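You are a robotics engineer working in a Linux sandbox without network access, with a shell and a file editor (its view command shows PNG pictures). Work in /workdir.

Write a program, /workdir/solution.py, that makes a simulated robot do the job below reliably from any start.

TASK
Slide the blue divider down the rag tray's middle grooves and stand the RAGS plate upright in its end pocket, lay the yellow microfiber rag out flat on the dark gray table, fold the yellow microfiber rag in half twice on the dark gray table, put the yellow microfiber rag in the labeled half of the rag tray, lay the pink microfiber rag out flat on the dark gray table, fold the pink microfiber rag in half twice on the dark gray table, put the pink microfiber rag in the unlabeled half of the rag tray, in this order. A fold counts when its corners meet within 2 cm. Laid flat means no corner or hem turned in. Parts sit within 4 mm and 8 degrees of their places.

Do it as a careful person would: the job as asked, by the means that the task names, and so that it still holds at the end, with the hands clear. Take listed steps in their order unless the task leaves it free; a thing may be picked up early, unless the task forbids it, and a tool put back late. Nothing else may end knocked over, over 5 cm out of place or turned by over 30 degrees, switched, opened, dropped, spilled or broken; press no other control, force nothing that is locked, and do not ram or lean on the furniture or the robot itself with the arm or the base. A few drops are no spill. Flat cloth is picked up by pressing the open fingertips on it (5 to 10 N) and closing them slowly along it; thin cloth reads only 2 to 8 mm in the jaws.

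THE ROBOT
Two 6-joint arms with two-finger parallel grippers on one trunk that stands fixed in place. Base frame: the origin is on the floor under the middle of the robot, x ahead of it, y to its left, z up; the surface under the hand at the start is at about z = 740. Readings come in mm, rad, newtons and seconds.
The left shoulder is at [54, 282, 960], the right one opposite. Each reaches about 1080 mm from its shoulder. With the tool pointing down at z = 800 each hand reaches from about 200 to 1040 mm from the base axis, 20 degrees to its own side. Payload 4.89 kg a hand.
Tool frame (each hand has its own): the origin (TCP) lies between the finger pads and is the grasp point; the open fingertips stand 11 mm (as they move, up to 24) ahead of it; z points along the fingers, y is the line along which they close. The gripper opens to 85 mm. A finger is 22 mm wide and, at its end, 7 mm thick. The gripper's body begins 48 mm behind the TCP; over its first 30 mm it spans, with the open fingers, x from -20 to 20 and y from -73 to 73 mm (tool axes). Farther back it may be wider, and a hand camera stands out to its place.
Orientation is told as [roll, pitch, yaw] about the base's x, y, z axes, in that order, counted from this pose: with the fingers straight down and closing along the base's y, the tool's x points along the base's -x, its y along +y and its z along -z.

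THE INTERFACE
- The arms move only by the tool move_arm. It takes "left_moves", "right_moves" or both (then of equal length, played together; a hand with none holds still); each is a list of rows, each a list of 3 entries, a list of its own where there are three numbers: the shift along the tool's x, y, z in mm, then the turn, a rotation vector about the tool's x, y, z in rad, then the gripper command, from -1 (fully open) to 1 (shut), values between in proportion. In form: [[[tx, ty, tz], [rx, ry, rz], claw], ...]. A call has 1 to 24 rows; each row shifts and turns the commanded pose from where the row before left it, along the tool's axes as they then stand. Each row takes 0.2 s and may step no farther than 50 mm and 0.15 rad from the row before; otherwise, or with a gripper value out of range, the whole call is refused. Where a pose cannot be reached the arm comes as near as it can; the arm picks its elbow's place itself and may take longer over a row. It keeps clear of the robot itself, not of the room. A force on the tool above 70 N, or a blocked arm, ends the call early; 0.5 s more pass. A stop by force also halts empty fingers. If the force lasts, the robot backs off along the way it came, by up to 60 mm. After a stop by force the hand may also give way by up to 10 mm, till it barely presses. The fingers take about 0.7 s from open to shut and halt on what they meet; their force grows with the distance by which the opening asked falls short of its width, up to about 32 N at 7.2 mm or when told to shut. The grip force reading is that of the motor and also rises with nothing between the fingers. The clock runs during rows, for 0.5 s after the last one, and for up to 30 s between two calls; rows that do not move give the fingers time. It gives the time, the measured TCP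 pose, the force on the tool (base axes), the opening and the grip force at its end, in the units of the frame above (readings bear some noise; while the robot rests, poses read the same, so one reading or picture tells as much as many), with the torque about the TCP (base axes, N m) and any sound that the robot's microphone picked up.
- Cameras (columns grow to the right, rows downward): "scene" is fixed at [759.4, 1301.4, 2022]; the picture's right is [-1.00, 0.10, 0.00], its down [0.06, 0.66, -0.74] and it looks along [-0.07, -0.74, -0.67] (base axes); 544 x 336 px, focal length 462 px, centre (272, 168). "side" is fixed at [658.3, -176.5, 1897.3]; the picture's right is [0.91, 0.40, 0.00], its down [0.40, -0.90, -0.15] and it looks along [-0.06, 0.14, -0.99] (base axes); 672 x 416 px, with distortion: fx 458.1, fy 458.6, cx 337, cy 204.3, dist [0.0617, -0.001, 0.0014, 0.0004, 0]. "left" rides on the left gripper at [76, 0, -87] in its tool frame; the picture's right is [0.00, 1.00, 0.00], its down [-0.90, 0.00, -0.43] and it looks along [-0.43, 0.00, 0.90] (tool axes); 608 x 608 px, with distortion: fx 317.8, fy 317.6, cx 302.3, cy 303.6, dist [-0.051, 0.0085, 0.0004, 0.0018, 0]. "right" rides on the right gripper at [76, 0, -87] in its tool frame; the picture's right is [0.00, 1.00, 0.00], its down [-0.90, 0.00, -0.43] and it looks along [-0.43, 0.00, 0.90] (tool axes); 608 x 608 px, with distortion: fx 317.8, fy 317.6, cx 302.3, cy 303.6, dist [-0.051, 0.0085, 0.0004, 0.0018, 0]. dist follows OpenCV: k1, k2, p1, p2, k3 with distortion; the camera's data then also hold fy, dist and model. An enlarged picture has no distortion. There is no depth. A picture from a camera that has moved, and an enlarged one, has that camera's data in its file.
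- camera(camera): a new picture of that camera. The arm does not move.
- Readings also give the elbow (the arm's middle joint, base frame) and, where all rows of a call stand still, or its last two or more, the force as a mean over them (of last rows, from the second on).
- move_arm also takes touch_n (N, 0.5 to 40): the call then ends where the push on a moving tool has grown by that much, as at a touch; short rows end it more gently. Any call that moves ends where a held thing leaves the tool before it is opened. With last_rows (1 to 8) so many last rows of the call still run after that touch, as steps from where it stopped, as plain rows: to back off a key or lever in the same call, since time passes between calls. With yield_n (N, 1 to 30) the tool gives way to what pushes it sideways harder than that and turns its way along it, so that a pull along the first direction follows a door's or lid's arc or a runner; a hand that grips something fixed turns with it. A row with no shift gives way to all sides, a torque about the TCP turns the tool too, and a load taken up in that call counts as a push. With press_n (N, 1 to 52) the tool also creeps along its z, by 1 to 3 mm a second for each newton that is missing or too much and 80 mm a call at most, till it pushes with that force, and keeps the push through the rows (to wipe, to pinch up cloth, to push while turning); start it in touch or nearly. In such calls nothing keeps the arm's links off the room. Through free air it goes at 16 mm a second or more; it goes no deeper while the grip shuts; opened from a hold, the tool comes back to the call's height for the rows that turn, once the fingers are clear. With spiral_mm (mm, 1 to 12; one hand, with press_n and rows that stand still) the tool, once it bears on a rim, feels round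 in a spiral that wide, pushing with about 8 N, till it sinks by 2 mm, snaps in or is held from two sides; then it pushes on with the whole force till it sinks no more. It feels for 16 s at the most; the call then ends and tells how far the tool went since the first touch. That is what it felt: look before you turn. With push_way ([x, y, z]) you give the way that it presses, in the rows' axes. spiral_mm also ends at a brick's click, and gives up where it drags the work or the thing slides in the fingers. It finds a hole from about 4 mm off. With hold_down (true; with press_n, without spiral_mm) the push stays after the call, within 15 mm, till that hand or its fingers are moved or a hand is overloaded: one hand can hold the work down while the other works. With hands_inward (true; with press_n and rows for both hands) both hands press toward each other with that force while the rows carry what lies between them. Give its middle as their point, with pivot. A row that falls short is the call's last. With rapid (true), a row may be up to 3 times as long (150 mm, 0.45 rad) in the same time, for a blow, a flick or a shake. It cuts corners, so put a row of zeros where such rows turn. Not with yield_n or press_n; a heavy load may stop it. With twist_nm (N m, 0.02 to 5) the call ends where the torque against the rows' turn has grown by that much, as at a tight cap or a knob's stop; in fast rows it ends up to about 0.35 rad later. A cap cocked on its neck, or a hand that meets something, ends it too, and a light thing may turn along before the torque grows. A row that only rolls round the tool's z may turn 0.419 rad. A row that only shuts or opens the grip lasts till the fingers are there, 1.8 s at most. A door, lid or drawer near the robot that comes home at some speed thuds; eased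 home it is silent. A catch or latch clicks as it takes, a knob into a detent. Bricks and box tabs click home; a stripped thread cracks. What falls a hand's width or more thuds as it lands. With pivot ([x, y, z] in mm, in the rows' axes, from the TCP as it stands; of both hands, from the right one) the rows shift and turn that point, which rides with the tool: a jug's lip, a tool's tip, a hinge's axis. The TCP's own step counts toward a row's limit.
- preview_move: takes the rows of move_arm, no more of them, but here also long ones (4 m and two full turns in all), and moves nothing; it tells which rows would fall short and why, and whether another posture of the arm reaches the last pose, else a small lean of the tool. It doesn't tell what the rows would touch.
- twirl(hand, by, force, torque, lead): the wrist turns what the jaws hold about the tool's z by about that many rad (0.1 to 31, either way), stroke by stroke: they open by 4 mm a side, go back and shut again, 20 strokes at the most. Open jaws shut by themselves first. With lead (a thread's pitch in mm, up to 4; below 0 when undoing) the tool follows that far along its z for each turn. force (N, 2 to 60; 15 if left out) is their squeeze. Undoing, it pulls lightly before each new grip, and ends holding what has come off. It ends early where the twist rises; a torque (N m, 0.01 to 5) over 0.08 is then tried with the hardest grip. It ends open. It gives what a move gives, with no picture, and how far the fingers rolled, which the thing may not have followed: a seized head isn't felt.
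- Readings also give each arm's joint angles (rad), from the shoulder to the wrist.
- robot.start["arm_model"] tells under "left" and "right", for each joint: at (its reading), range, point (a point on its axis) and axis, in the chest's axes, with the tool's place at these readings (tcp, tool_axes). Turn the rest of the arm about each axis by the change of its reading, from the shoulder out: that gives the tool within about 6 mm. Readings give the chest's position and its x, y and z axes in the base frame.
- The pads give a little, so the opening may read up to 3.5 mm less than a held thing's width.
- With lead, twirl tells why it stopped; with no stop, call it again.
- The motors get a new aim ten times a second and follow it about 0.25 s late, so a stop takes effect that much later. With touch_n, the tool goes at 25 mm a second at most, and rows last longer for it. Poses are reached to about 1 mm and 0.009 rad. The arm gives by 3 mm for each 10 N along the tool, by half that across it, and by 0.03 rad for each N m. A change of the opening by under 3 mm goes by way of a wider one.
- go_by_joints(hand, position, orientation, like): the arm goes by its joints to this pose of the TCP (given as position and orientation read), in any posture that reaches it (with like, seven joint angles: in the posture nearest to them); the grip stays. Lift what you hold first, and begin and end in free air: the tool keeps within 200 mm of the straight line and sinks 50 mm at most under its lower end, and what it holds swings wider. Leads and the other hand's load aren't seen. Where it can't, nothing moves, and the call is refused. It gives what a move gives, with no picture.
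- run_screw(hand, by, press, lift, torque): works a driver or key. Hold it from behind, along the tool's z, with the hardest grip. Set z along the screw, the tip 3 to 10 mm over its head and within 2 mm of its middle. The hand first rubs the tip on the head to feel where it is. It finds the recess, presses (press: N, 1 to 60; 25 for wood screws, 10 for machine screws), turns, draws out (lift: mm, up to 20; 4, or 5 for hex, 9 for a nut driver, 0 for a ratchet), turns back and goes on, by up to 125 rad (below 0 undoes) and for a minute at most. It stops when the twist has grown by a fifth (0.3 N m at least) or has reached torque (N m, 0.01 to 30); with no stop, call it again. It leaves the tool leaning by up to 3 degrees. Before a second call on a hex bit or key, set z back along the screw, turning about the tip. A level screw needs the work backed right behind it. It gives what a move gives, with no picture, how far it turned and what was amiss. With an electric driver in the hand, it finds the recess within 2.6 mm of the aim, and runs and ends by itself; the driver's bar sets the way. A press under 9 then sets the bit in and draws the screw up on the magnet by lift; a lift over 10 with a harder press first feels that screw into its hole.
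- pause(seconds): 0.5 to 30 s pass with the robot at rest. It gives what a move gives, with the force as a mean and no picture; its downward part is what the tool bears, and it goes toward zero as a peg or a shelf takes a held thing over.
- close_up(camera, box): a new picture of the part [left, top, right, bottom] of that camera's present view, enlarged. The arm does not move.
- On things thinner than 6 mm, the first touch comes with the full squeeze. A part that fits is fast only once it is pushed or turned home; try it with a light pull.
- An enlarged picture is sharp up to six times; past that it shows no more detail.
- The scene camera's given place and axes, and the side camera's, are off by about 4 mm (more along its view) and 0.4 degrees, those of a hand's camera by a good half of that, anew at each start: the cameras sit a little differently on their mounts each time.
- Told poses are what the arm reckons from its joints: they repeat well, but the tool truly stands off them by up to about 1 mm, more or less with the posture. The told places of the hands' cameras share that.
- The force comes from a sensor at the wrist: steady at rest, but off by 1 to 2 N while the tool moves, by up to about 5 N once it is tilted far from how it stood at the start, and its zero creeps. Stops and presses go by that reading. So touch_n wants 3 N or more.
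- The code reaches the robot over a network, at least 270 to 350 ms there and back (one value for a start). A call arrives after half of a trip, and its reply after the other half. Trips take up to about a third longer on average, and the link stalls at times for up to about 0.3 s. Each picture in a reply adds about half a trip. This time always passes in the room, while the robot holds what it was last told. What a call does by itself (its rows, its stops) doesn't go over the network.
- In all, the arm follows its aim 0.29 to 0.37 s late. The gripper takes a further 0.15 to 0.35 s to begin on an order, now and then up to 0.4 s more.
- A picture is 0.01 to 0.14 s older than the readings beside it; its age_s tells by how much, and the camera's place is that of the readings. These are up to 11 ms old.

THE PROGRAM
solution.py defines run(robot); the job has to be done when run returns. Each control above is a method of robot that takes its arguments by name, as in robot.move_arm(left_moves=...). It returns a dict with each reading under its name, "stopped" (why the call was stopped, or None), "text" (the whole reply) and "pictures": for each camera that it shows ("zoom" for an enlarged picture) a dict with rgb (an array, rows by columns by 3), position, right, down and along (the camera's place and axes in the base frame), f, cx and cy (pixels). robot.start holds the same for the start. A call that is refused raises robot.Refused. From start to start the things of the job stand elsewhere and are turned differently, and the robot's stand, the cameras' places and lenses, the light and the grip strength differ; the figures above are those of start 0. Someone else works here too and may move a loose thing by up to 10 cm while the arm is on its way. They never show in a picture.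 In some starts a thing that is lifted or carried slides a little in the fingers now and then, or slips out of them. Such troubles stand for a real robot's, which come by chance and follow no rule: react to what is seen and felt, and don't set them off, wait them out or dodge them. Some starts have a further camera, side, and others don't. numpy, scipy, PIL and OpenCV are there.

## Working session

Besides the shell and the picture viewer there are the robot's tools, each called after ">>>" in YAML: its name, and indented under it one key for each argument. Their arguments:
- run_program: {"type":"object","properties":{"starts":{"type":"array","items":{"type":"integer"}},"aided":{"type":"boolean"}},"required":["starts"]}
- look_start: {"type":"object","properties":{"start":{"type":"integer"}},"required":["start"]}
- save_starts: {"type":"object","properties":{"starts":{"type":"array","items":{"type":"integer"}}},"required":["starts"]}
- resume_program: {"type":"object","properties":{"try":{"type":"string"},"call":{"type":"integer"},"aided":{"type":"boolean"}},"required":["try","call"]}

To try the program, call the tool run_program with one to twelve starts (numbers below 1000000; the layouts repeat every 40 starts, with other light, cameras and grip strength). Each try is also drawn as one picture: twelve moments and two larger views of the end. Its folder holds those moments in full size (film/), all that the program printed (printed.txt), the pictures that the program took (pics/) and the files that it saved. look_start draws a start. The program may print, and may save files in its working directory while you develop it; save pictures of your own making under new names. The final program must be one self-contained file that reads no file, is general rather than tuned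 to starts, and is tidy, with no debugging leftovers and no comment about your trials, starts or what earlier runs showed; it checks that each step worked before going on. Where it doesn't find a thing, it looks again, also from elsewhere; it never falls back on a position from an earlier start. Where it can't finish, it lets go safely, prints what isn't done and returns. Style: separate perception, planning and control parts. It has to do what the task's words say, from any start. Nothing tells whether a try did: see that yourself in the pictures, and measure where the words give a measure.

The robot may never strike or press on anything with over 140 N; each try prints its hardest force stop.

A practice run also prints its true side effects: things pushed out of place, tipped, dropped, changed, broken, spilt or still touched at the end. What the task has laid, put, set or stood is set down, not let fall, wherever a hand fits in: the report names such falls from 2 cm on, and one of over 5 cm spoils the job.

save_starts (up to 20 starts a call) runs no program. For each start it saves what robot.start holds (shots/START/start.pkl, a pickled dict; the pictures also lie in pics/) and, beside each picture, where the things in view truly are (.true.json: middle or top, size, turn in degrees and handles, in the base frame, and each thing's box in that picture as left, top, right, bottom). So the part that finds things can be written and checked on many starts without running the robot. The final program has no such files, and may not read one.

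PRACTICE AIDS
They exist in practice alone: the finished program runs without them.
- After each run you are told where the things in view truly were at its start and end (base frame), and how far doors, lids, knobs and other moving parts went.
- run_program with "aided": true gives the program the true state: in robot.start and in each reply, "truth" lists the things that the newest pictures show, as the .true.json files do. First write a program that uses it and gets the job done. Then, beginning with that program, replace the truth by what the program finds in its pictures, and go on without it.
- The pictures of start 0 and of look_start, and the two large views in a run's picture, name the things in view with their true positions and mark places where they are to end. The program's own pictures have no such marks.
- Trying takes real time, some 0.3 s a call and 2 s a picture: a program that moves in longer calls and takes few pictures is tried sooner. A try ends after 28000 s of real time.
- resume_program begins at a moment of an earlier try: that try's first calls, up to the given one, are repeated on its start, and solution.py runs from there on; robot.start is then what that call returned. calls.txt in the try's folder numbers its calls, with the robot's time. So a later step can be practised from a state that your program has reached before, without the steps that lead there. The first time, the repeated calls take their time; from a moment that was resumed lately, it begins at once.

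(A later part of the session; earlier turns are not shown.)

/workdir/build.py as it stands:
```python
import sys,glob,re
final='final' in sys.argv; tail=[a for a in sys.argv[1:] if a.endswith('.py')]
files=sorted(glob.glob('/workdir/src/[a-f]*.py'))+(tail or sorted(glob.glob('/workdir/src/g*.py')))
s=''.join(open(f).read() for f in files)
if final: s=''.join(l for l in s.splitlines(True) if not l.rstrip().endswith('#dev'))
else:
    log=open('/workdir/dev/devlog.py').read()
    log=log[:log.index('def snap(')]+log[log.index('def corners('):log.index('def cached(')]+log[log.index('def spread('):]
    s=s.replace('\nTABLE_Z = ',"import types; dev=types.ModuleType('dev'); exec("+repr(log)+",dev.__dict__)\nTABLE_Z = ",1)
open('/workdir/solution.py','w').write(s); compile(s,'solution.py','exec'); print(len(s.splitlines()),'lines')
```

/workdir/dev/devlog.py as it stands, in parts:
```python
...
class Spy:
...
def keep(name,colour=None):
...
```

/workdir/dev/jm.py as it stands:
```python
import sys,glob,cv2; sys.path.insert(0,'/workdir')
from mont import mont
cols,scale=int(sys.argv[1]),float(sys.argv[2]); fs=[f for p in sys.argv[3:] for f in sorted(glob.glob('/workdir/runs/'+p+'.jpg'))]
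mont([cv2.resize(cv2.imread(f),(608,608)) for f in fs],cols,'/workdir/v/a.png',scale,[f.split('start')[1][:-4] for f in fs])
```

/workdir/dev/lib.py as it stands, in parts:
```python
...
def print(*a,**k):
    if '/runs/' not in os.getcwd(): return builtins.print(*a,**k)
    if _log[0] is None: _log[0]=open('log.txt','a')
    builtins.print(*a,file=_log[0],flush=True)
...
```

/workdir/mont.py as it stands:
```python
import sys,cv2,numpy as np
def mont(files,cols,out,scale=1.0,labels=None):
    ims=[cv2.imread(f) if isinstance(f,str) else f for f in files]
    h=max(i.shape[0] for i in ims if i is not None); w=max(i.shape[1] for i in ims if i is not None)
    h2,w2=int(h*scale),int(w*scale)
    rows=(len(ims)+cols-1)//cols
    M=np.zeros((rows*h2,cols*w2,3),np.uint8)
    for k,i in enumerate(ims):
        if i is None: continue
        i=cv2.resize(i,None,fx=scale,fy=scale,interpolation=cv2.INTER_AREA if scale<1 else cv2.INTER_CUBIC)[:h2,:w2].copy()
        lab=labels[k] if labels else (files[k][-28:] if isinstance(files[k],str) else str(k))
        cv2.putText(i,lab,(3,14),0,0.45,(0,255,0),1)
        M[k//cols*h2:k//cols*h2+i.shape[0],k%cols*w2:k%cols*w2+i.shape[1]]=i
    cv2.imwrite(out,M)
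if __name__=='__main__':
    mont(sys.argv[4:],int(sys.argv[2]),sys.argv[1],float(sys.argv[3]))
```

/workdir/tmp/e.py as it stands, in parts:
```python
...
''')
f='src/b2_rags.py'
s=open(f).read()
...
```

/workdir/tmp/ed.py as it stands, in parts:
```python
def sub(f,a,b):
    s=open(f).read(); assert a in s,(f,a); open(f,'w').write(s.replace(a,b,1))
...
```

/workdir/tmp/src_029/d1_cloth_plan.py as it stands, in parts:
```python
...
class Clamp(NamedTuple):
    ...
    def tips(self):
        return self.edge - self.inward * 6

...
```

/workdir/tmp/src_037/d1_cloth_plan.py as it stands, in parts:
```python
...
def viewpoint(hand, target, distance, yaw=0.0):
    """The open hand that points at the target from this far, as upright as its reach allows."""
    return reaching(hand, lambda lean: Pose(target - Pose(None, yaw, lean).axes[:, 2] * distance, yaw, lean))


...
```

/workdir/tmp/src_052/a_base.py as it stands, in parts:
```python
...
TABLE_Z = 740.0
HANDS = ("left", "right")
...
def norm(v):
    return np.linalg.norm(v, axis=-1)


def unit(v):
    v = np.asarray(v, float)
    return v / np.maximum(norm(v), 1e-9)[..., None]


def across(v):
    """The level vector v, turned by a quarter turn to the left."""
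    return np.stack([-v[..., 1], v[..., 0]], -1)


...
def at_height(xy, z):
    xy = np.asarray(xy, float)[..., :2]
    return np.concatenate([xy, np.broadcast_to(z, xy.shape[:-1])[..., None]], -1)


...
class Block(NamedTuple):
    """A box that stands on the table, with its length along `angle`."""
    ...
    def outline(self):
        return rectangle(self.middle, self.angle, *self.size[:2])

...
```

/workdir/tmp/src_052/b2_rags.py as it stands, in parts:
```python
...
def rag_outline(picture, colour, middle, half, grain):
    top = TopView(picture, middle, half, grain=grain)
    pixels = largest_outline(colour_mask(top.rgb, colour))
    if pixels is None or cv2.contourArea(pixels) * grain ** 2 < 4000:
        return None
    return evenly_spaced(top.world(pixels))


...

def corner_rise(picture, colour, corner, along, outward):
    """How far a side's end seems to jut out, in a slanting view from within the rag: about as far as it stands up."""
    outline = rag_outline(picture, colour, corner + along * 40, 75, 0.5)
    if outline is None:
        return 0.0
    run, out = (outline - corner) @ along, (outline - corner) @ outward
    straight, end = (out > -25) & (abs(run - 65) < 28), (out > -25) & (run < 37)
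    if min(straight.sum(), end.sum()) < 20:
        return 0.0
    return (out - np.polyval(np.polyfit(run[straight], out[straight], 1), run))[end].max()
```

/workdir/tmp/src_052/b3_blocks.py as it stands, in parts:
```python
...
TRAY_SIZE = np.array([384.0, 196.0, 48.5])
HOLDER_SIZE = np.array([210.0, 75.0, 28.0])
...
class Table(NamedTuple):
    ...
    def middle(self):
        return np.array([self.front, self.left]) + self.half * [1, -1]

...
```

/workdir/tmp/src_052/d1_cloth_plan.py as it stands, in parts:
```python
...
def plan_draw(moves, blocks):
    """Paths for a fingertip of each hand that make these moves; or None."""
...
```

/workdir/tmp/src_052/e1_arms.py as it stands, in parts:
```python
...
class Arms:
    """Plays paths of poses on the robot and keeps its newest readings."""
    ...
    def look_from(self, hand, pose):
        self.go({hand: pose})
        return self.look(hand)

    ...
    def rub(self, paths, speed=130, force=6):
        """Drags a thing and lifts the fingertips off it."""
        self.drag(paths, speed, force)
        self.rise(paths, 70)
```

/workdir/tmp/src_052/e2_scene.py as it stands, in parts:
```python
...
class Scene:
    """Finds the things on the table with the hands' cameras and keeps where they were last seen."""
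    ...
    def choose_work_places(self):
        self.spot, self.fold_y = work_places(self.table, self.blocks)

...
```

View /workdir/runs/053_start27/film.png

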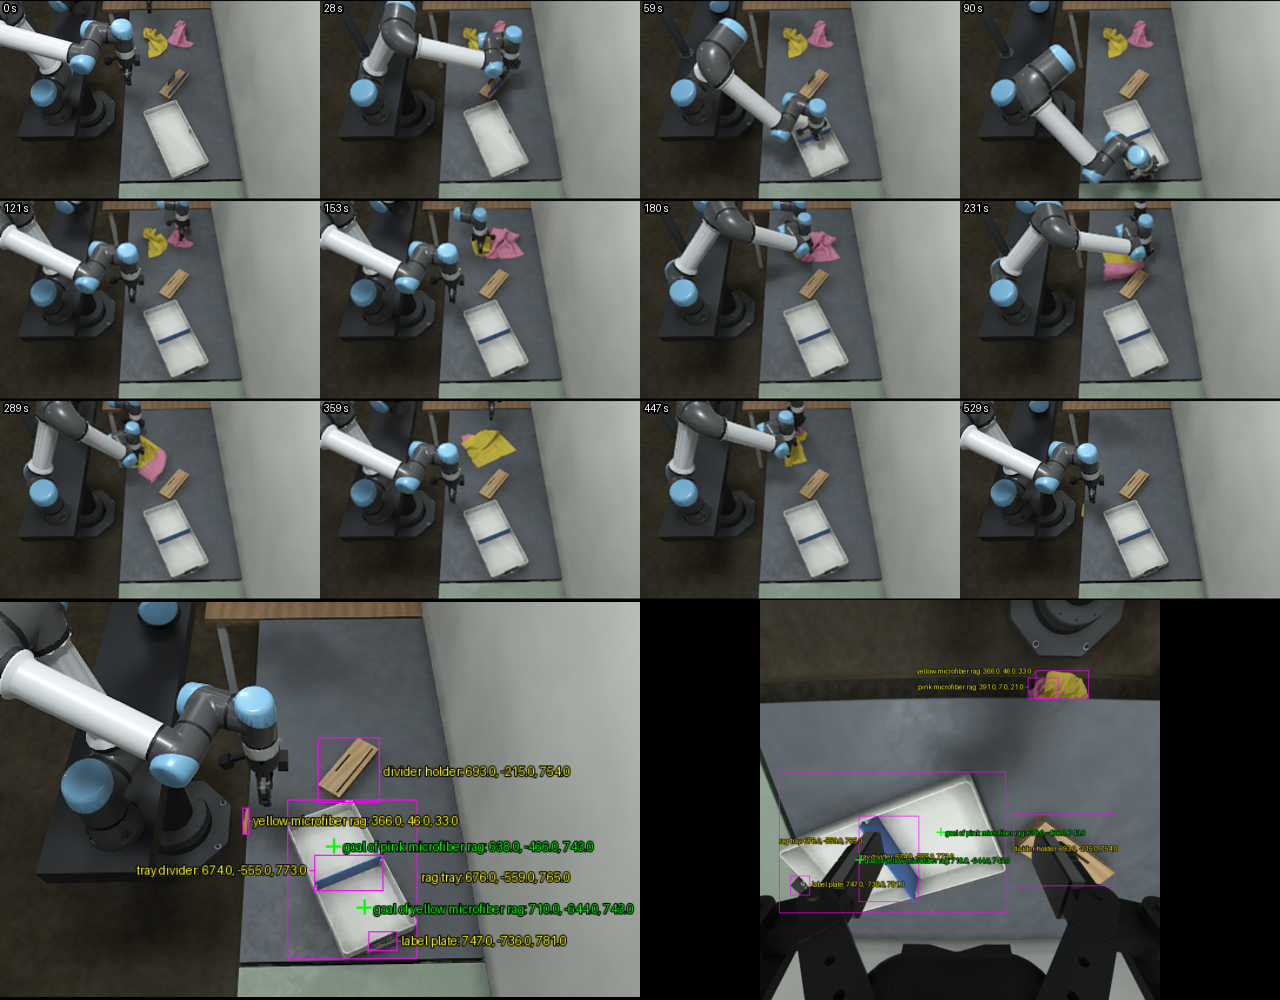

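```bash
cd /workdir && python3 dev/jm.py 4 0.5 '053_start27/1[1-9]*' '053_start27/2[0-2]*'; grep -n -B1 -A62 'TOP 27 11_' runs/053_start27/log.txt | cut -c1-200 | grep -v 'view:'
```

```text
64:TOP 27 11_park_P
65-[120.1 #59] drag:1545 n=5 l [753, 187, 828] F[-0.7, 0.6, 0.3] w85.0 r [480, -430, 1001] F[-1.2, -0.3, -0.3] w85.0
66-[121.4 #60] drag:1546 n=2 l [752, 186, 759] F[-1.3, 0.2, 3.7] w85.0
67-[124.2 #61] drag:1547 n=5 press_n l [752, 187, 757] F[-0.7, 1.1, 5.7] w85.8
68-[127.7 #62] drag:1549 n=9 press_n l [895, 186, 756] F[-1.8, 0.7, 4.6] w86.4
69-[129.1 #63] rub:1554 n=2 l [896, 187, 800] F[0.1, 0.2, -0.9] w82.2 stopped in row 2 (left hand): the held thing left the tool; the commanded pose is now the measured one
70-[130.3 #64] rub:1554 n=1 l [896, 186, 826] F[-0.6, 0.9, -0.2] w82.2
72-TOP 27 12_park_P
73-[135.8 #68] look_from:1540 n=6 l [661, 331, 1139] F[-0.3, 0.3, 0.1] w85.0 r [481, -430, 1000] F[-0.5, -0.2, -0.1] w85.0
75-TOP 27 13_layflat_Y
76-flat? [239.5 133.  234.4 295. ] [12.3 18.5 39.7 25.3] 0.477 0.61
77-draw 3.12 301 [115.3 236.4] 60 60 -2.69 False False 0
78-[141.6 #73] drag:1545 n=5 l [682, 124, 827] F[-1.3, 1.1, -0.1] w85.0 r [481, -430, 1000] F[-0.6, 0.1, -0.4] w85.0
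79-[142.9 #74] drag:1546 n=2 l [682, 123, 758] F[-0.1, 0.5, 0.3] w85.0
80-[144.9 #75] drag:1547 n=5 press_n l [682, 123, 753] F[-3.1, 1.8, 7.6] w85.8
81-[150.7 #76] drag:1549 n=24 press_n l [575, 70, 752] F[-1.1, 0.6, 7.2] w85.0
82-[152.6 #77] drag:1549 n=5 press_n l [615, 71, 753] F[-3.5, 0.5, 7.0] w85.0
83-[154.0 #78] rub:1554 n=2 l [615, 72, 820] F[-0.7, 0.6, -0.6] w84.3
85-TOP 27 14_layflat_Y
86-flat? [ 97.8 182.  167.9 181.2] [17.7  0.2 19.3  4.9] 0.268 0.48
87-draw 1.92 291 [ 144.3 -155.1] 81 81 -0.75 False False 0
88-[160.7 #82] drag:1545 n=5 l [610, 92, 828] F[-0.6, 0.3, 0.0] w84.3 r [480, -430, 1000] F[-0.9, -0.5, 0.2] w85.0
89-[162.0 #83] drag:1546 n=2 l [610, 90, 758] F[-0.6, 0.4, 0.6] w84.3
90-[164.0 #84] drag:1547 n=5 press_n l [610, 92, 754] F[-0.7, -0.6, 4.6] w85.0
91-[167.7 #85] drag:1549 n=10 press_n l [616, 70, 753] F[-0.9, 0.9, 5.5] w86.4
92-[169.2 #86] rub:1554 n=2 l [616, 70, 813] F[-0.8, 0.8, 0.2] w85.0 stopped in row 2 (left hand): the held thing left the tool; the commanded pose is now the measured one
93-[170.4 #87] rub:1554 n=1 l [616, 70, 820] F[-1.4, 0.6, -0.6] w85.0
95-TOP 27 15_layflat_Y
96-flat? [ 97.8 160.8 137.3 189.8] [18.1  8.9  9.8  5.6] 0.227 0.6
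97-draw 2.04 303 [  64.1 -179.1] 85 85 -0.34 False True 0
98-[176.5 #91] drag:1545 n=9 l [612, 163, 840] F[-0.9, 0.5, 0.4] w0.0 r [637, 17, 838] F[-0.7, 0.5, -0.5] w0.0
99-[177.8 #92] drag:1546 n=2 l [613, 164, 770] F[-0.8, 0.2, -0.1] w0.0 r [640, 16, 772] F[-0.7, 0.1, 0.8] w0.0
100-[179.8 #93] drag:1547 n=5 press_n l [614, 164, 766] F[-2.0, 1.7, 6.8] w0.0 r [638, 16, 769] F[1.1, -0.2, 5.0] w0.0
101-[184.1 #94] drag:1549 n=17 press_n l [482, 197, 766] F[1.0, -0.7, 4.7] w0.0 r [483, -58, 769] F[1.2, 1.1, 7.6] w0.0
102-[185.5 #95] rub:1554 n=2 l [481, 197, 833] F[-0.9, 0.4, -0.1] w0.0 r [483, -59, 835] F[-0.4, -0.2, -0.5] w0.0
104-TOP 27 16_layflat_Y
105-flat? [189.1 197.1 112.7 320.4] [42.4 18.1 14.  12.4] 0.373 0.67
106-draw 2.27 271 [  -0.3 -262.1] 14 14 0.0 True True 0
107-clamps [403.73, 190.0, 25.0, -1.57, 0.0, 0.65, -0.2] [403.73, -50.0, 25.0, 1.57, 0.0, 0.7, -0.2]
108-[192.1 #99] drag:1545 n=8 l [493, 177, 840] F[-0.3, 0.5, 0.5] w0.0 r [497, -33, 839] F[-1.0, 0.4, 0.0] w0.0
109-[193.5 #100] drag:1546 n=2 l [494, 178, 770] F[-1.2, 0.4, -0.4] w0.0 r [497, -33, 771] F[-0.9, -0.1, 1.3] w0.0
110-[195.4 #101] drag:1547 n=5 press_n l [494, 177, 766] F[-1.3, 0.8, 4.2] w0.0 r [497, -32, 770] F[-0.1, 0.6, 5.7] w0.0
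111-[197.8 #102] drag:1549 n=6 press_n l [414, 192, 766] F[0.4, -2.0, 6.2] w0.0 r [414, -53, 767] F[0.6, 0.9, 3.2] w0.0
112-[199.2 #103] clamp_in_turn:2105 n=2 press_n hold_down r [415, -52, 767] F[-0.3, -0.2, 6.9] w0.0
113-[200.5 #104] clamp_in_turn:2106 n=2 l [414, 192, 814] F[-0.4, 0.7, -0.2] w0.0
114-[203.1 #105] clamp:2093 n=8 l [389, 190, 805] F[-2.1, -0.5, 0.2] w84.3
115-[208.2 #106] clamp:2094 n=21 l [390, 190, 763] F[-1.1, -0.6, 0.2] w1.8
116-[209.6 #107] clamp_in_turn:2112 n=2 r [414, -53, 814] F[-0.6, 0.7, 0.0] w0.0
117-[212.2 #108] clamp:2093 n=8 r [388, -50, 806] F[0.7, 1.5, -0.7] w84.7
118-[217.4 #109] clamp:2094 n=21 r [388, -50, 763] F[0.9, 1.6, 1.5] w9.1
119-[220.3 #110] spread:2137 n=10 l [460, 183, 1084] F[-0.9, 0.4, -0.8] w1.8 r [460, -43, 1084] F[-0.9, 0.0, -1.3] w4.9
120-[223.0 #111] stretch:2124 n=12 touch_n l [460, 202, 1084] F[-0.1, -2.0, -0.3] w1.8 r [460, -63, 1083] F[-1.1, 2.1, -0.2] w4.9 stopped in row 9 (left hand): the force on the tool changed by as much
121-span 265
122-[227.6 #112] spread:2139 n=18 l [699, 200, 778] F[-1.5, 0.6, 0.1] w1.8 r [700, -60, 779] F[-2.0, -0.5, -0.6] w4.9
123-[230.6 #113] spread:2140 n=10 l [741, 212, 830] F[-0.9, 1.2, -0.2] w25.5 r [741, -72, 831] F[-1.3, -0.1, -0.3] w25.5
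125-TOP 27 17_layflat_Y
126-flat? [221.2 272.6 305.1 209.2] [ 6.7  2.1 24.4  7.3] 0.707 0.97
```

View /workdir/v/a.png

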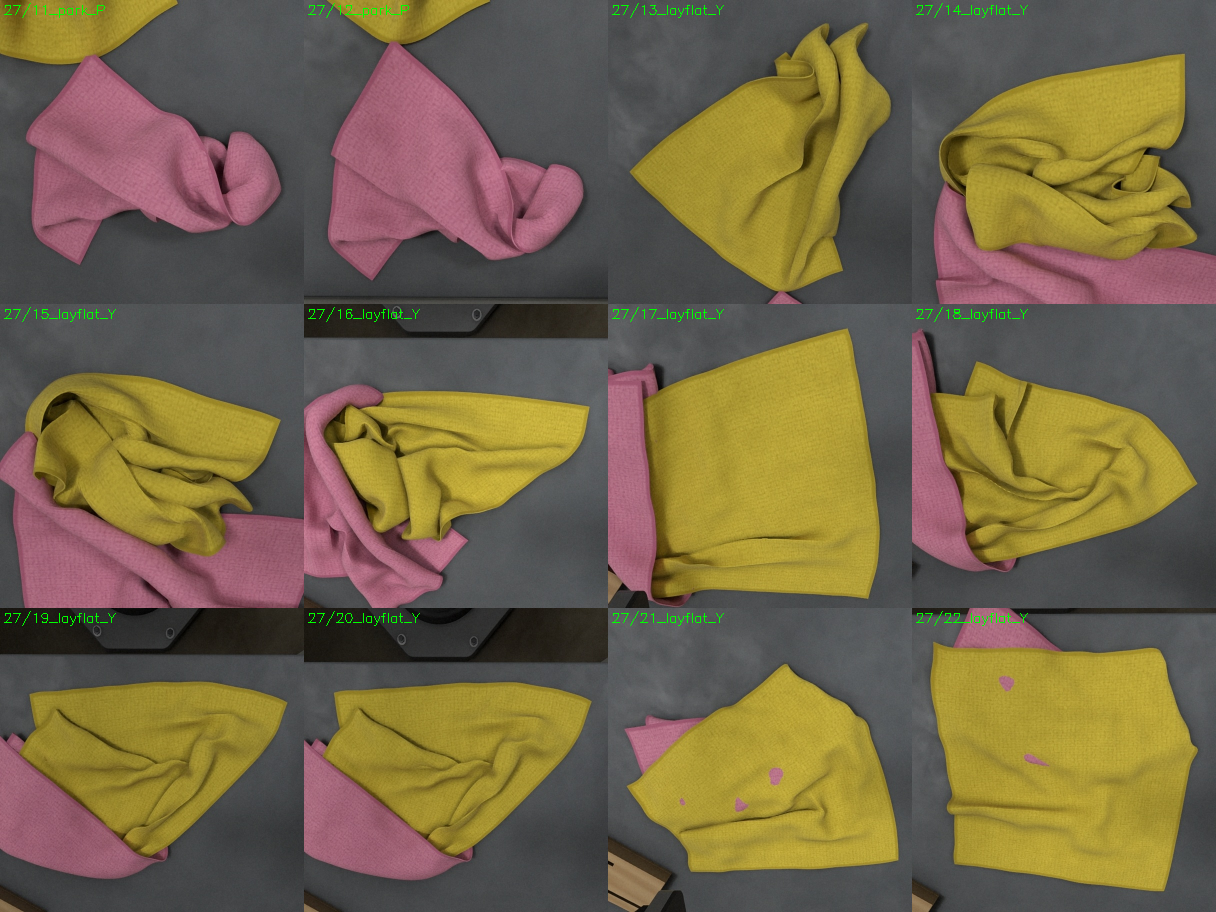

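```bash
cd /workdir && cat src/d1_cloth_plan.py src/c_kin.py; cat tmp/t_c.py; cat tmp/m2.py; sed -n 55,70p runs/053_start27/calls.txt | cut -c1-100
```

```text
# ---------------------------------------------------------------- planning: gripping cloth

OVERHANG = 22.0
GRIP_INSET = 27.0
EDGE_OFFSET = np.array([36.0, 24.0])
CORNER_OFFSET = np.array([19.0, 19.0])


class Clamp(NamedTuple):
    """Cloth that juts out over the table's edge is taken from below and above, which leaves no crease.

    The fingers meet at `tips`, by `bite` within the hem. The wrist leans toward the robot by `slant` as they do,
    and toward it by `last_slant` (below zero: away) where they let go; all along it leans left by `splay`."""
    tips: np.ndarray
    bite: float
    yaw: float
    splay: float
    slant: float
    last_slant: float

    @property
    def cost(self):
        """Splayed fingers wrinkle the cloth most."""
        return 2 * abs(self.splay) + (0.7 - self.slant) + 0.5 * (self.last_slant + 0.2)

    def pose(self, xy, height, slant, opening=0.0, rows=1):
        """The pose with the end of the near finger's pad over xy, at this height."""
        pose = Pose(np.zeros(3), *tipped(self.yaw, LEFT * self.splay, -AHEAD * slant), opening, rows)
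        closing = np.array([np.cos(slant), 0, np.sin(slant)])
        return pose._replace(point=at_height(xy, TABLE_Z + height) + closing * opening / 2 - pose.tips)

    def path(self, layers):
        """The lower finger comes in deep, then rises with the drooping cloth on its pad."""
        under, top = -self.bite * np.cos(self.slant), 4 + 9 * abs(np.sin(self.splay))
        deep = max(under - 20, top + 3 + 4 * layers - 84 * np.sin(self.slant))
        rows = ((self.bite + 16, 30, 84, 1), (self.bite + 16, deep, 84, 1), (5, deep, 84, 1),
                (5, max(-1.3 * (self.bite - 3), deep + 2), 82, 2),
                (4 + self.bite * (1 - np.sin(self.slant)), max(under, deep + 8), 76, 3), (5, top - 2, 52, 3),
                (0, top, 36 + 2 * layers, 1), (0, top, 2 + 2 * layers, 5), (0, top, 0, 2))
        return [self.pose(self.tips - AHEAD * out, height, self.slant, opening, count)
                for out, height, opening, count in rows]

    def turn_over(self, xy, sideways):
        """Lets go at xy of an end that has been drawn away from the robot: the near finger wipes it flat."""
        low, slant = 7 + 10 * abs(np.sin(self.splay)), self.last_slant
        level = max(slant, 0.0)
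        rows = ((0, 7, slant, 0, 1), (0, 6, slant, 12, 2), (2, 3, level, 26, 2), (self.bite + 8, 0, level, 26, 4),
                (self.bite + 8, 60, level, 26, 1))
        return [self.pose(xy + (AHEAD + LEFT * sideways) * out, low + up, *how) for out, up, *how in rows]

    def slip_out(self, xy, layers):
        """Lets go at xy, over so many layers, of an end that points to the robot: the lower finger slips from under it."""
        low = 6 + 2 * layers + 9 * abs(np.sin(self.splay))
        held = self.pose(xy, low + 3, self.slant)
        rows = ((self.bite + 6, 0, 30, 6), (self.bite + 12, 2, 34, 1), (self.bite + 12, 60, 34, 1))
        return [held, held.but(opening=10)] + [self.pose(xy - AHEAD * back, low + up, self.slant, *how) for back, up, *how in rows]

    def lift(self, length):
        """Peels the cloth off the table till this length of it hangs from the fingers."""
        return [self.pose(self.tips + AHEAD * 0.6 * length * (1 - np.cos(t)), 4 + length * np.sin(t),
                          self.slant * (1 - t / (np.pi / 2))) for t in np.linspace(0, np.pi / 2, 5)[1:]]


def clamp_choices(hand, tips, bite, blocks, then):
    """For each splay, the most level clamp that the arm can follow through.

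    then(hand, clamp) gives the paths that come after it."""
    for splay in (0.0, 0.1 * SIDE[hand], -0.15, -0.3, -0.45, 0.8 * SIDE[hand]):
        for yaw in SIDE[hand] * np.array([-np.pi / 2, np.pi / 2]):
            clamps = (Clamp(tips, bite, yaw, splay, slant, 0.0) for slant in np.arange(0.7, 0.39, -0.05))
            first = next((c for c in clamps if followable(hand, c.path(1), blocks)), None)
            clamps = (first._replace(last_slant=slant) for slant in np.arange(-0.2, 0.45, 0.1) if first)
            clamp = next((c for c in clamps if followable(hand, c.path(1)[-1:] + sum(then(hand, c), []), blocks)), None)
            if clamp:
                yield clamp
                break


def plan_clamps(grips, blocks, then):
    """A clamp for each hand's grip (tips, bite), such that the arms keep clear of each other; or None."""
    choices = [clamp_choices(hand, *grip, blocks, then) for hand, grip in grips.items()]
    for chosen in sorted(itertools.product(*choices), key=lambda pair: sum(clamp.cost for clamp in pair)):
        clamps = dict(zip(grips, chosen))
        paths = [[{h: pose} for pose in c.path(1) + sum(then(h, c), [])] for h, c in clamps.items()]
        if len(grips) == 1 or all(clearance({**a, **b}) > 8 for a, b in zip(*paths)):
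            return clamps
    return None


def straightening(side, x, y, offset):
    """For each hand, how a fingertip moves a corner of the side till it faces the robot at this x: from, to, twist."""
    span = min(RAG_SIDE, len(side.points) + 40 * (side.first.trust + side.second.trust) - 6)
    moves = {}
    for hand, corner, inward in zip(HANDS, (side.first, side.second), side.inward):
        within = offset * [1, -SIDE[hand]]
        twist = wrap(heading(np.sign(within)) - heading(inward))
        moves[hand] = corner.point + turned(within, -twist), np.array([x, y + SIDE[hand] * span / 2]) + within, twist
    return moves


def plan_draw(moves, blocks):
    """Paths for a fingertip of each hand that make these moves; or None."""
    options = []
    for hand in HANDS:
        start, goal, twist = moves[hand]
        paths = [[held_at(hand, start + (goal - start) * [share ** 2, share], 6, yaw - twist * (1 - share),
                          LEFT * SIDE[hand] * splay * (1 - share)) for share in (0, 0.35, 0.7, 1)]
                 for splay in (0.0, 0.2, 0.4) for yaw in (0.0, -SIDE[hand] * np.pi / 2, SIDE[hand] * np.pi / 2)]
        options.append([path for path in paths if followable(hand, path, blocks)])
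    for pair in sorted(itertools.product(*options), key=lambda pair: sum(norm(path[0].lean) for path in pair)):
        rows = [[path[0].raised(70) for path in pair], *zip(*pair)]
        if all(clearance(dict(zip(HANDS, poses))) > 12 for poses in rows):
            return dict(zip(HANDS, pair))
    return None


def plan_brush(corner, inward, depth, blocks):
    """A hand and its path just over the cloth and out over a corner, which turns a flap back; or None."""
    for hand in HANDS if inward[1] < 0 else HANDS[::-1]:
        for yaw in both_ways(inward):
            path = [standing_at(hand, corner + inward * at, yaw, 0).raised(height - 6)
                    for at, height in ((depth, 60), (depth, 4.5), (-14, 4), (-14, 60))]
            if followable(hand, path, blocks):
                return hand, path
    return None


# ---------------------------------------------------------------- planning: the arms

ARM_BASE = {"left": np.array([60.0, 420.0, 960.0]), "right": np.array([60.0, -420.0, 960.0])}
UPPER_ARM, FOREARM = 425.0, 392.0
WRIST_RANGE = 2.98


class Posture(NamedTuple):
    spare_reach: float
    swivel: float
    roll: float
    links: np.ndarray


def posture(hand, pose):
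    """The arm's elbow-up posture for a pose, with its wrist, forearm and upper arm as balls (x, y, z, radius)."""
    mirror = np.array([1.0, -SIDE[hand], 1.0])
    axes = pose.axes
    tool_x, tool_z = mirror * axes[:, 0], mirror * axes[:, 2]
    wrist = mirror * (pose.point - ARM_BASE[hand]) - 242 * tool_z
    swivel = heading(wrist) - np.arcsin(min(1.0, 134 / norm(wrist[:2])))
    out = np.array([np.cos(swivel), np.sin(swivel), 0.0])
    inward = np.array([-out[1], out[0], 0.0])
    link = unit(np.cross(tool_z, inward))
    joint = wrist - 100 * link
    span = np.hypot(joint @ out, joint[2])
    bend = np.arccos(np.clip((UPPER_ARM ** 2 + span ** 2 - FOREARM ** 2) / (2 * UPPER_ARM * span), -1, 1))
    rise = np.arctan2(joint[2], joint @ out) + bend
    elbow = UPPER_ARM * (np.cos(rise) * out + np.sin(rise) * UP)
    forearm = np.linspace(joint - 127 * inward, elbow, 5)
    upper_arm = np.linspace(0 * elbow, elbow, 7)[:5] + 138 * inward
    balls = ARM_BASE[hand] + mirror * np.vstack([wrist, joint, joint - 64 * inward, forearm, upper_arm])
    roll = np.arctan2(-tool_x @ np.cross(tool_z, link), -tool_x @ link)
    return Posture(UPPER_ARM + FOREARM - span, swivel, roll, np.column_stack([balls, np.full(len(balls), 62.0)]))


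def hand_balls(pose):
    """The gripper and its camera as balls (x, y, z, radius)."""
    half = pose.opening / 2
    balls = np.array([[0, s * y, z, r] for s in (1, -1) for y, z, r in (
        (half + 3, tip_reach(pose.opening) - 12, 12), (half + 12, -20, 17), (34 + 0.4 * half, -60, 24))]
        + [[0, 0, -100, 44], [0, 0, -150, 48], [0, 0, -195, 50], [76, 0, -95, 34]], float)
    balls[:, :3] = pose.point + balls[:, :3] @ pose.axes.T
    return balls


def clearance(poses):
    """The gap between the two arms."""
    a, b = (np.vstack([hand_balls(poses[h]), posture(h, poses[h]).links]) for h in HANDS)
    return (norm(a[:, None, :3] - b[None, :, :3]) - a[:, None, 3] - b[None, :, 3]).min()


def unwound(hand, pose):
    """The same pose with the yaw that the wrist reaches without passing its stop."""
    arm = posture(hand, pose)
    yaw = SIDE[hand] * (arm.roll - arm.swivel)
    return pose._replace(yaw=yaw + wrap(pose.yaw - yaw))


def within_reach(hand, pose):
    arm = posture(hand, pose)
    wrist, joint = arm.links[:2, :3]
    cramped = (UPPER_ARM + FOREARM - arm.spare_reach < (160 if joint[2] > 905 else 178)
               or norm(wrist[:2] - ARM_BASE[hand][:2]) < 170)
    on_trunk = arm.links[1:4, 0].min() < 235 and joint[2] < 865
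    return arm.spare_reach > 14 and abs(arm.roll) < WRIST_RANGE and not cramped and not on_trunk


def clear_of(blocks, hand, pose):
    balls = np.vstack([hand_balls(pose), posture(hand, pose).links])
    return all((block.distance(balls[:, :3]) > balls[:, 3]).all() for block in blocks)


def reaching(hand, make, sideways=None, most=0.75):
    """make(lean) with the least lean toward the arm's base that brings it in reach.

    With sideways, the wrist leans only along that line."""
    way = unit(ARM_BASE[hand][:2] - make(UPRIGHT).point[:2])
    if sideways is not None:
        way = sideways * np.sign(sideways @ way)
    for amount in np.arange(0, most, 0.05):
        pose = make(way * amount)
        if posture(hand, pose).spare_reach > 20:
            break
    return pose


def steps(starts, paths, length=45.0, angle=0.135):
    """Cuts paths (hand: poses, played together) into rows of at most this length and angle."""
    now = dict(starts)
    for goals in itertools.zip_longest(*paths.values()):
        goals = {h: now[h].but() if g is None else unwound(h, g) for h, g in zip(paths, goals)}
        count = int(np.ceil(max(
            max(g.rows, norm(g.point - now[h].point) / length,
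                np.hypot(g.yaw - now[h].yaw, norm(g.lean - now[h].lean)) / angle)
            for h, g in goals.items())))
        for row in range(1, count + 1):
            yield {**now, **{h: now[h].toward(g, row / count) for h, g in goals.items()}}
        now.update(goals)


def passable(starts, paths, gap=8.0):
    """Whether the arms reach all along these paths and keep clear of each other."""
    if not all(within_reach(h, pose) for h, path in paths.items() for pose in path[1:]):
        return False
    gap = min(gap, clearance(starts) - 1)
    return all(clearance(row) > gap and all(abs(posture(h, row[h]).roll) < WRIST_RANGE + 0.05 for h in paths)
               for row in steps(starts, paths, 60, 0.4))


def untwisted(hand, path):
    """Whether the wrist can follow the path's yaws without a turn the long way round."""
    return np.ptp([unwound(hand, pose).yaw - pose.yaw for pose in path]) < 0.1


def followable(hand, path, blocks=()):
    return untwisted(hand, path) and all(within_reach(hand, pose) and clear_of(blocks, hand, pose) for pose in path)


TRAVEL_Z = 860.0


def rest_pose(hand, others=()):
    """Where an idle hand waits, well aside of these poses of the other one."""
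    aside = max([430.0, *(SIDE[hand] * pose.point[1] + 350 for pose in others)])
    return Pose(np.array([480.0, SIDE[hand] * aside, 1000.0]))


def aloft(hand, pose, z=TRAVEL_Z, shift=UPRIGHT):
    """The pose, shifted and raised to z at least, and leant as far as it takes to stay in reach."""
    moved = pose.but(point=pose.point + at_height(shift, 0)).above(z)
    return reaching(hand, lambda more: moved.but(lean=pose.lean + more))


def ways_through_air(starts, goals):
    """Paths to the goals, the shortest first: straight, with the hands drawn apart to turn, by way of rest."""
    rise = {h: aloft(h, starts[h], np.clip(goals[h].point[2], TRAVEL_Z - 30, TRAVEL_Z)) for h in goals}
    over = {h: aloft(h, goals[h], TRAVEL_Z - 30) for h in goals}
    yield {h: [rise[h], over[h], goals[h]] for h in goals}

    def apart(poses, by):
        left, right = (poses.get(h, starts[h]).point[:2] for h in HANDS)
        return {h: aloft(h, poses[h], shift=unit(left - right) * SIDE[h] * by) for h in goals}

    for by in (50, 110):
        first, second = apart(rise, by), apart(over, by)
        yield {h: [rise[h], first[h], second[h], over[h], goals[h]] for h in goals}
    first, second = apart(rise, 40), apart(over, 40)
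    yield {h: [rise[h], first[h], rest_pose(h).but(opening=goals[h].opening), second[h], goals[h]] for h in goals}


def setup(robot):
    arms = Arms(robot); scene = Scene(arms); T = dev.truth
    sys_ = __import__('sys'); sys_.path.insert(0, '/workdir/tmp')
    import pickle
    T = {t['name']: t for t in pickle.load(open(f'/workdir/shots/{dev.n % 40}/truth.pkl', 'rb'))}
    tab = np.array(T['dark gray table']['top']); scene.table = Table(tab[0] - 300, tab[1] + 615)
    lab, unl = (np.array(T[k + ' half of the rag tray']['top'][:2]) for k in ('labeled', 'unlabeled'))
    a = np.radians(T['rag tray']['yaw'] + 90); a = a if direction(a) @ (lab - unl) > 0 else a + np.pi
    scene.tray = Block(np.array(T['rag tray']['centre'][:2]) - 4.5 * direction(a), a, TRAY_SIZE)
    dv, pl = (np.array(T[k]['centre'][:2]) for k in ('tray divider', 'label plate')); a = np.radians(T['tray divider']['yaw'])
    scene.holder = Block((dv + pl) / 2, a, HOLDER_SIZE); scene.choose_work_places()
    scene.find_rag = lambda colour: scene.spot[None]
    return arms, scene


def run(robot):
    robot = dev.Spy(robot)
    arms, scene = setup(robot)
    W = ClothWork(arms, scene, "yellow")
    def show(name):
        v = W.view(); c = dev.corners(); print(name, c.astype(int).tolist(), v.missing(v.frame()).round(), v.is_flat()); return v
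    v = show("before")
    f = v.frame(); corner = f[3]; inward = unit(f.mean(0) - corner)
    pose = slanting_view("left", at_height(corner + inward * 30, TABLE_Z), unit(-LEFT * 0.3 + AHEAD * 0.1 + LEFT * 1.3))
    arms.look_from("right", slanting_view("right", at_height(corner + AHEAD * 35, TABLE_Z), LEFT)); dev.keep("side")
    yaw = both_ways(inward)[0]
    for low in (2.6,):
        path = [standing_at("left", corner + inward * at, yaw, 0).raised(h - 6) for at, h in ((60, 60), (60, low), (-10, low), (-10, 60))]
        arms.go({"left": path[0]}); arms.must({"left": path[1:]}, speed=60)
        show(f"brush {low}")
    path = [standing_at("left", corner + inward * at, yaw, 0).raised(h - 6) for at, h in ((50, 60), (50, 4), (13, 4))]
    arms.go({"left": path[0]}); arms.must({"left": path[1:]}, speed=60)
    arms.move({"left": [path[-1].but(rows=8)]}, press_n=10); print(arms.force("left"), arms.pose("left").tips)
    arms.rise(["left"], 50)
    show("press")
    arms.look_from("right", slanting_view("right", at_height(corner + AHEAD * 35, TABLE_Z), LEFT)); dev.keep("side")
    v = W.view()
    W.slide(v.centroid, scene.spot, -np.pi / 2, LEFT)
    show("turned")
from p3 import *
import pickle,glob,sys,re
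def fix(run):
    l=[l for l in open(f'/workdir/runs/{run}/log.txt') if l.startswith('fix')]
    if not l: return np.zeros(6)
    v=np.array([float(x) for x in re.findall(r'-?\d+\.?\d*',l[-1])]); return np.r_[v[:3],np.radians(v[3:6]/10)]
def load(pat):
    f=sorted(glob.glob('/workdir/runs/'+pat+'.pkl'))[0] if not pat.startswith('/') else pat
    d,T=pickle.load(open(f,'rb')); return L.Picture(d).corrected(fix(f.split('/')[-2])),T
if __name__=='__main__':
    P,T=load('048_start217/06*'); b=L.PLATE.standing(L.Block(np.array([849.3,-119.1]),np.radians(60.6),L.HOLDER_SIZE)); print(b)
    for r in (9,9,3):
        e=L.find_edges(P,L.darkness,b,r); print([(k,e.offsets(b)[e.sides==k].round(1)[::6]) for k in range(4)]); b,_=L.fit_edges([e],b); print(b)
55 114.4 s camera
56 116.7 s move_arm
57 117.0 s camera
58 117.5 s close_up
59 120.1 s move_arm
60 121.4 s move_arm
61 124.2 s move_arm
62 127.7 s move_arm
63 129.1 s move_arm
64 130.3 s move_arm
65 132.2 s move_arm
66 132.5 s camera
67 133.0 s close_up
68 135.8 s move_arm
69 136.1 s camera
70 138.2 s move_arm
```

```bash
cd /workdir && cat > tmp/e53.py <<'EOF'
from ed import *
sub('b2_rags.py','''def corner_rise(picture''','''def closest_approach(first, second):
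    """The point at which two outlines come closest, and the gap there."""
    gaps = norm(first[:, None] - second)
    i, j = np.unravel_index(gaps.argmin(), gaps.shape)
    return (first[i] + second[j]) / 2, gaps[i, j]


def corner_rise(picture''')
sub('d1_cloth_plan.py','''def plan_brush(''','''def plan_parting(held, drawn, contact, table, blocks):
    """Paths on which one fingertip keeps a rag down and the other draws a second, that touches it, away; or None."""
    def spot(outline, depth):
        wanted = contact + unit(outline.mean(0) - contact) * depth
        inner = (outline + 22 * across(unit(np.roll(outline, -5, 0) - np.roll(outline, 5, 0))))[::5]
        return min((xy for xy in [wanted, *inner] if cv2.pointPolygonTest(np.float32(outline), xy.tolist(), True) > 12),
                   key=lambda xy: norm(xy - wanted), default=outline.mean(0))

    for depth, hands in itertools.product(range(60, 200, 20), (HANDS, HANDS[::-1])):
        stay, start = spot(held, depth), spot(drawn, depth)
        goal = np.clip(start + unit(start - stay) * (70 + depth / 2), *(table.middle + np.outer([-1, 1], table.half - 90)))
        paths = plan_draw(dict(zip(hands, [(stay, stay, 0.0), (start, goal, 0.0)])), blocks)
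        if paths:
            return paths
    return None


def plan_brush(''')
EOF
cat tmp/ed.py; cd tmp && python3 e53.py; cd ..
cat > tmp/t_s.py <<'EOF'


def setup(robot):
    arms = Arms(robot); scene = Scene(arms)
    import pickle
    scene.table = Table(400.0, 460.0)
    scene.tray = Block(np.array([674., -555.]), np.radians(-68), TRAY_SIZE)
    scene.holder = Block(np.array([693., -215.]), np.radians(-126), HOLDER_SIZE); scene.choose_work_places()
    return arms, scene


def run(robot):
    robot = dev.Spy(robot)
    arms, scene = setup(robot)
    for force in (6, 10, 16, 24, 0):
        picture = arms.look_from("left", viewpoint("left", at_height([scene.table.middle[0] + 30, 170], TABLE_Z), 400))
        dev.keep('both')
        pink, yellow = (rag_outline(picture, c, scene.table.middle, scene.table.half + 30, 2.0) for c in ("pink", "yellow"))
        contact, gap = closest_approach(pink, yellow)
        print(force, contact, gap)
        if gap > 15 or not force: break
        paths = plan_parting(pink, yellow, contact, scene.table, scene.blocks)
        print({h: (p[0].tips.round(), p[-1].tips.round(), p[0].lean) for h, p in paths.items()})
        arms.rub(paths, 60, force)
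EOF
python3 build.py tmp/t_s.py
```

```text
def sub(f,a,b):
    s=open(f).read(); assert a in s,(f,a); open(f,'w').write(s.replace(a,b,1))
def between(f,a,b,new):
    s=open(f).read(); i=s.index(a); j=s.index(b,i) if b else len(s); open(f,'w').write(s[:i]+new+s[j:])
2351 linesTraceback (most recent call last):
  File "/workdir/tmp/e53.py", line 2, in <module>
    sub('b2_rags.py','''def corner_rise(picture''','''def closest_approach(first, second):
    ~~~^^^^^^^^^^^^^^^^^^^^^^^^^^^^^^^^^^^^^^^^^^^^^^^^^^^^^^^^^^^^^^^^^^^^^^^^^^^^^^^^^^^
        """The point at which two outlines come closest, and the gap there."""
        ^^^^^^^^^^^^^^^^^^^^^^^^^^^^^^^^^^^^^^^^^^^^^^^^^^^^^^^^^^^^^^^^^^^^^^
    ...<4 lines>...
    
    
    def corner_rise(picture''')
    ^^^^^^^^^^^^^^^^^^^^^^^^^^^
  File "/workdir/tmp/ed.py", line 2, in sub
    s=open(f).read(); assert a in s,(f,a); open(f,'w').write(s.replace(a,b,1))
      ~~~~^^^
FileNotFoundError: [Errno 2] No such file or directory: 'b2_rags.py'
```

>>> resume_program:
  try: "053_start27"
  call: 65

```text
start 27: the program crashed; ended at 141 s after 2 calls; force stops 0; side effects: none; picture: runs/054_start27/film.png
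truly, at the start (base frame, mm): rag tray middle [676.0, -559.0, 765.0], turned 22.0 degrees; tray divider middle [711.0, -228.0, 775.0], turned -126.0 degrees; label plate middle [675.0, -202.0, 775.0], turned -126.0 degrees; yellow microfiber rag middle [565.0, 156.0, 760.0], its own corners [[572.0, 238.0, 741.0], [542.0, 141.0, 743.0], [542.0, 2.0, 741.0], [624.0, 218.0, 741.0]], 31% lying open; dark gray table top [700.0, -155.0, 740.0], turned -90.0 degrees; labeled half of the rag tray top [711.0, -644.0, 743.0], turned 22.0 degrees; pink microfiber rag middle [751.0, 198.0, 763.0], its own corners [[769.0, 298.0, 741.0], [750.0, 208.0, 741.0], [841.0, 126.0, 741.0], [654.0, 149.0, 743.0]], 26% lying open; unlabeled half of the rag tray top [639.0, -466.0, 743.0], turned 22.0 degrees; divider holder middle [693.0, -215.0, 754.0], turned -126.0 degrees
truly, at the end (base frame, mm): rag tray middle [676.0, -559.0, 765.0], turned 22.0 degrees; tray divider middle [674.0, -555.0, 773.0], turned -158.0 degrees; label plate middle [747.0, -736.0, 781.0], turned 22.0 degrees; yellow microfiber rag middle [623.0, 160.0, 755.0], its own corners [[592.0, 226.0, 741.0], [532.0, 149.0, 741.0], [638.0, -11.0, 741.0], [752.0, 225.0, 741.0]], 47% lying open; dark gray table top [700.0, -155.0, 740.0], turned -90.0 degrees; labeled half of the rag tray top [710.0, -644.0, 743.0], turned 22.0 degrees; pink microfiber rag middle [893.0, 198.0, 757.0], its own corners [[893.0, 284.0, 741.0], [895.0, 201.0, 741.0], [979.0, 116.0, 741.0], [776.0, 152.0, 744.0]], 28% lying open; unlabeled half of the rag tray top [638.0, -466.0, 743.0], turned 22.0 degrees; divider holder middle [693.0, -215.0, 754.0], turned -126.0 degrees
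Traceback (most recent call last):
  File "solution.py", line 2346, in run
    contact, gap = closest_approach(pink, yellow)
                   ^^^^^^^^^^^^^^^^
NameError: name 'closest_approach' is not defined
```

```bash
cd /workdir/src && PYTHONPATH=../tmp python3 ../tmp/e53.py && cd .. && python3 build.py tmp/t_s.py
```

```text
2375 lines
```

>>> resume_program:
  try: "053_start27"
  call: 65

```text
start 27: the program crashed; ended at 185 s after 23 calls; force stops 0; side effects: yellow rag is still touched; picture: runs/055_start27/film.png
truly, at the start (base frame, mm): rag tray middle [676.0, -559.0, 765.0], turned 22.0 degrees; tray divider middle [711.0, -228.0, 775.0], turned -126.0 degrees; label plate middle [675.0, -202.0, 775.0], turned -126.0 degrees; yellow microfiber rag middle [565.0, 156.0, 760.0], its own corners [[572.0, 238.0, 741.0], [542.0, 141.0, 743.0], [542.0, 2.0, 741.0], [624.0, 218.0, 741.0]], 31% lying open; dark gray table top [700.0, -155.0, 740.0], turned -90.0 degrees; labeled half of the rag tray top [711.0, -644.0, 743.0], turned 22.0 degrees; pink microfiber rag middle [751.0, 198.0, 763.0], its own corners [[769.0, 298.0, 741.0], [750.0, 208.0, 741.0], [841.0, 126.0, 741.0], [654.0, 149.0, 743.0]], 26% lying open; unlabeled half of the rag tray top [639.0, -466.0, 743.0], turned 22.0 degrees; divider holder middle [693.0, -215.0, 754.0], turned -126.0 degrees
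truly, at the end (base frame, mm): rag tray middle [676.0, -559.0, 765.0], turned 22.0 degrees; tray divider middle [674.0, -555.0, 773.0], turned -158.0 degrees; label plate middle [747.0, -736.0, 781.0], turned 22.0 degrees; yellow microfiber rag middle [498.0, -487.0, 874.0], its own corners [[501.0, -494.0, 748.0], [475.0, -548.0, 742.0], [523.0, -496.0, 825.0], [459.0, -436.0, 867.0]], 16% lying open; dark gray table top [700.0, -155.0, 740.0], turned -90.0 degrees; labeled half of the rag tray top [710.0, -644.0, 743.0], turned 22.0 degrees; pink microfiber rag middle [503.0, -323.0, 771.0], its own corners [[413.0, -254.0, 741.0], [453.0, -211.0, 755.0], [572.0, -230.0, 742.0], [507.0, -440.0, 913.0]], 38% lying open; unlabeled half of the rag tray top [638.0, -466.0, 743.0], turned 22.0 degrees; divider holder middle [693.0, -215.0, 754.0], turned -126.0 degrees
6 [777.5 158.5] 5.717827633089584
{'left': (array([855., 179., 746.]), array([855., 179., 746.]), array([0., 0.])), 'right': (array([698., 148., 749.]), array([590., 127., 746.]), array([-0. , -0.4]))}
10 [790.5 140.6] 5.073114488654844
{'left': (array([866., 167., 746.]), array([866., 167., 746.]), array([0., 0.])), 'right': (array([712., 126., 749.]), array([606.,  97., 746.]), array([-0. , -0.4]))}
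16 [749.  132.1] 6.183696962490209
{'left': (array([826., 155., 746.]), array([826., 155., 746.]), array([0., 0.])), 'right': (array([671., 116., 749.]), array([564.,  89., 746.]), array([-0. , -0.4]))}
Traceback (most recent call last):
  File "solution.py", line 2370, in run
    contact, gap = closest_approach(pink, yellow)
                   ~~~~~~~~~~~~~~~~^^^^^^^^^^^^^^
  File "solution.py", line 433, in closest_approach
    gaps = norm(first[:, None] - second)
                ~~~~~^^^^^^^^^
TypeError: 'NoneType' object is not subscriptable
```

```bash
cd /workdir && python3 dev/jm.py 3 0.7 '055_start27/*both*'; grep 'drag\|rub' runs/055_start27/log.txt | cut -c1-200
```

```text
[144.3 #3] drag:1569 n=10 l [854, 179, 840] F[-1.0, 1.4, 0.1] w0.0 r [696, 139, 840] F[-0.7, 1.3, -1.5] w0.0
[145.6 #4] drag:1570 n=2 l [854, 179, 771] F[-0.3, 0.3, 0.6] w0.0 r [699, 139, 771] F[0.1, 0.8, -1.1] w0.0
[147.6 #5] drag:1571 n=5 press_n l [856, 179, 768] F[-1.7, -0.4, 6.5] w0.0 r [698, 142, 765] F[1.0, -0.4, 6.7] w0.0
[150.7 #6] drag:1573 n=11 press_n l [853, 179, 768] F[-5.8, -1.4, 6.5] w0.0 r [592, 128, 766] F[5.0, 0.8, 6.6] w0.0
[152.2 #7] rub:1578 n=2 l [853, 179, 835] F[-2.3, 0.1, -0.4] w0.0 r [590, 128, 832] F[1.6, -0.3, -0.8] w0.0
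[158.8 #10] drag:1569 n=10 l [866, 167, 840] F[-0.5, 0.2, 0.1] w0.0 r [710, 117, 840] F[-0.6, 0.9, -0.7] w0.0
[160.2 #11] drag:1570 n=2 l [867, 167, 771] F[-0.3, 0.5, 1.5] w0.0 r [712, 117, 771] F[-0.5, -0.1, -0.1] w0.0
[162.2 #12] drag:1571 n=5 press_n l [866, 167, 768] F[-1.2, 1.2, 10.1] w0.0 r [713, 120, 766] F[-0.3, -0.5, 9.8] w0.0
[165.3 #13] drag:1573 n=11 press_n l [865, 166, 768] F[-6.3, -0.9, 10.7] w0.0 r [608, 99, 766] F[7.3, 1.4, 9.9] w0.0
[166.7 #14] rub:1578 n=2 l [866, 168, 833] F[-0.1, 0.8, -0.4] w0.0 r [605, 99, 829] F[-0.2, 0.0, -0.3] w0.0
[173.4 #17] drag:1569 n=10 l [827, 157, 840] F[0.0, 0.6, 0.1] w0.0 r [669, 108, 843] F[-0.4, 0.5, -0.4] w0.0
[174.8 #18] drag:1570 n=2 l [826, 155, 771] F[0.3, 0.6, 0.6] w0.0 r [671, 107, 771] F[-0.1, 1.0, -0.5] w0.0
[176.8 #19] drag:1571 n=5 press_n l [826, 155, 766] F[-2.8, 1.8, 17.0] w0.0 r [672, 112, 766] F[-0.1, -1.8, 16.1] w0.0
[179.9 #20] drag:1573 n=11 press_n l [819, 153, 766] F[-21.7, -4.0, 20.2] w0.0 r [574, 91, 766] F[28.9, 6.6, 10.7] w0.0
[181.3 #21] rub:1578 n=2 l [817, 153, 825] F[-21.0, -3.8, -1.4] w0.0 r [572, 90, 828] F[21.0, 4.0, -1.2] w0.0
```

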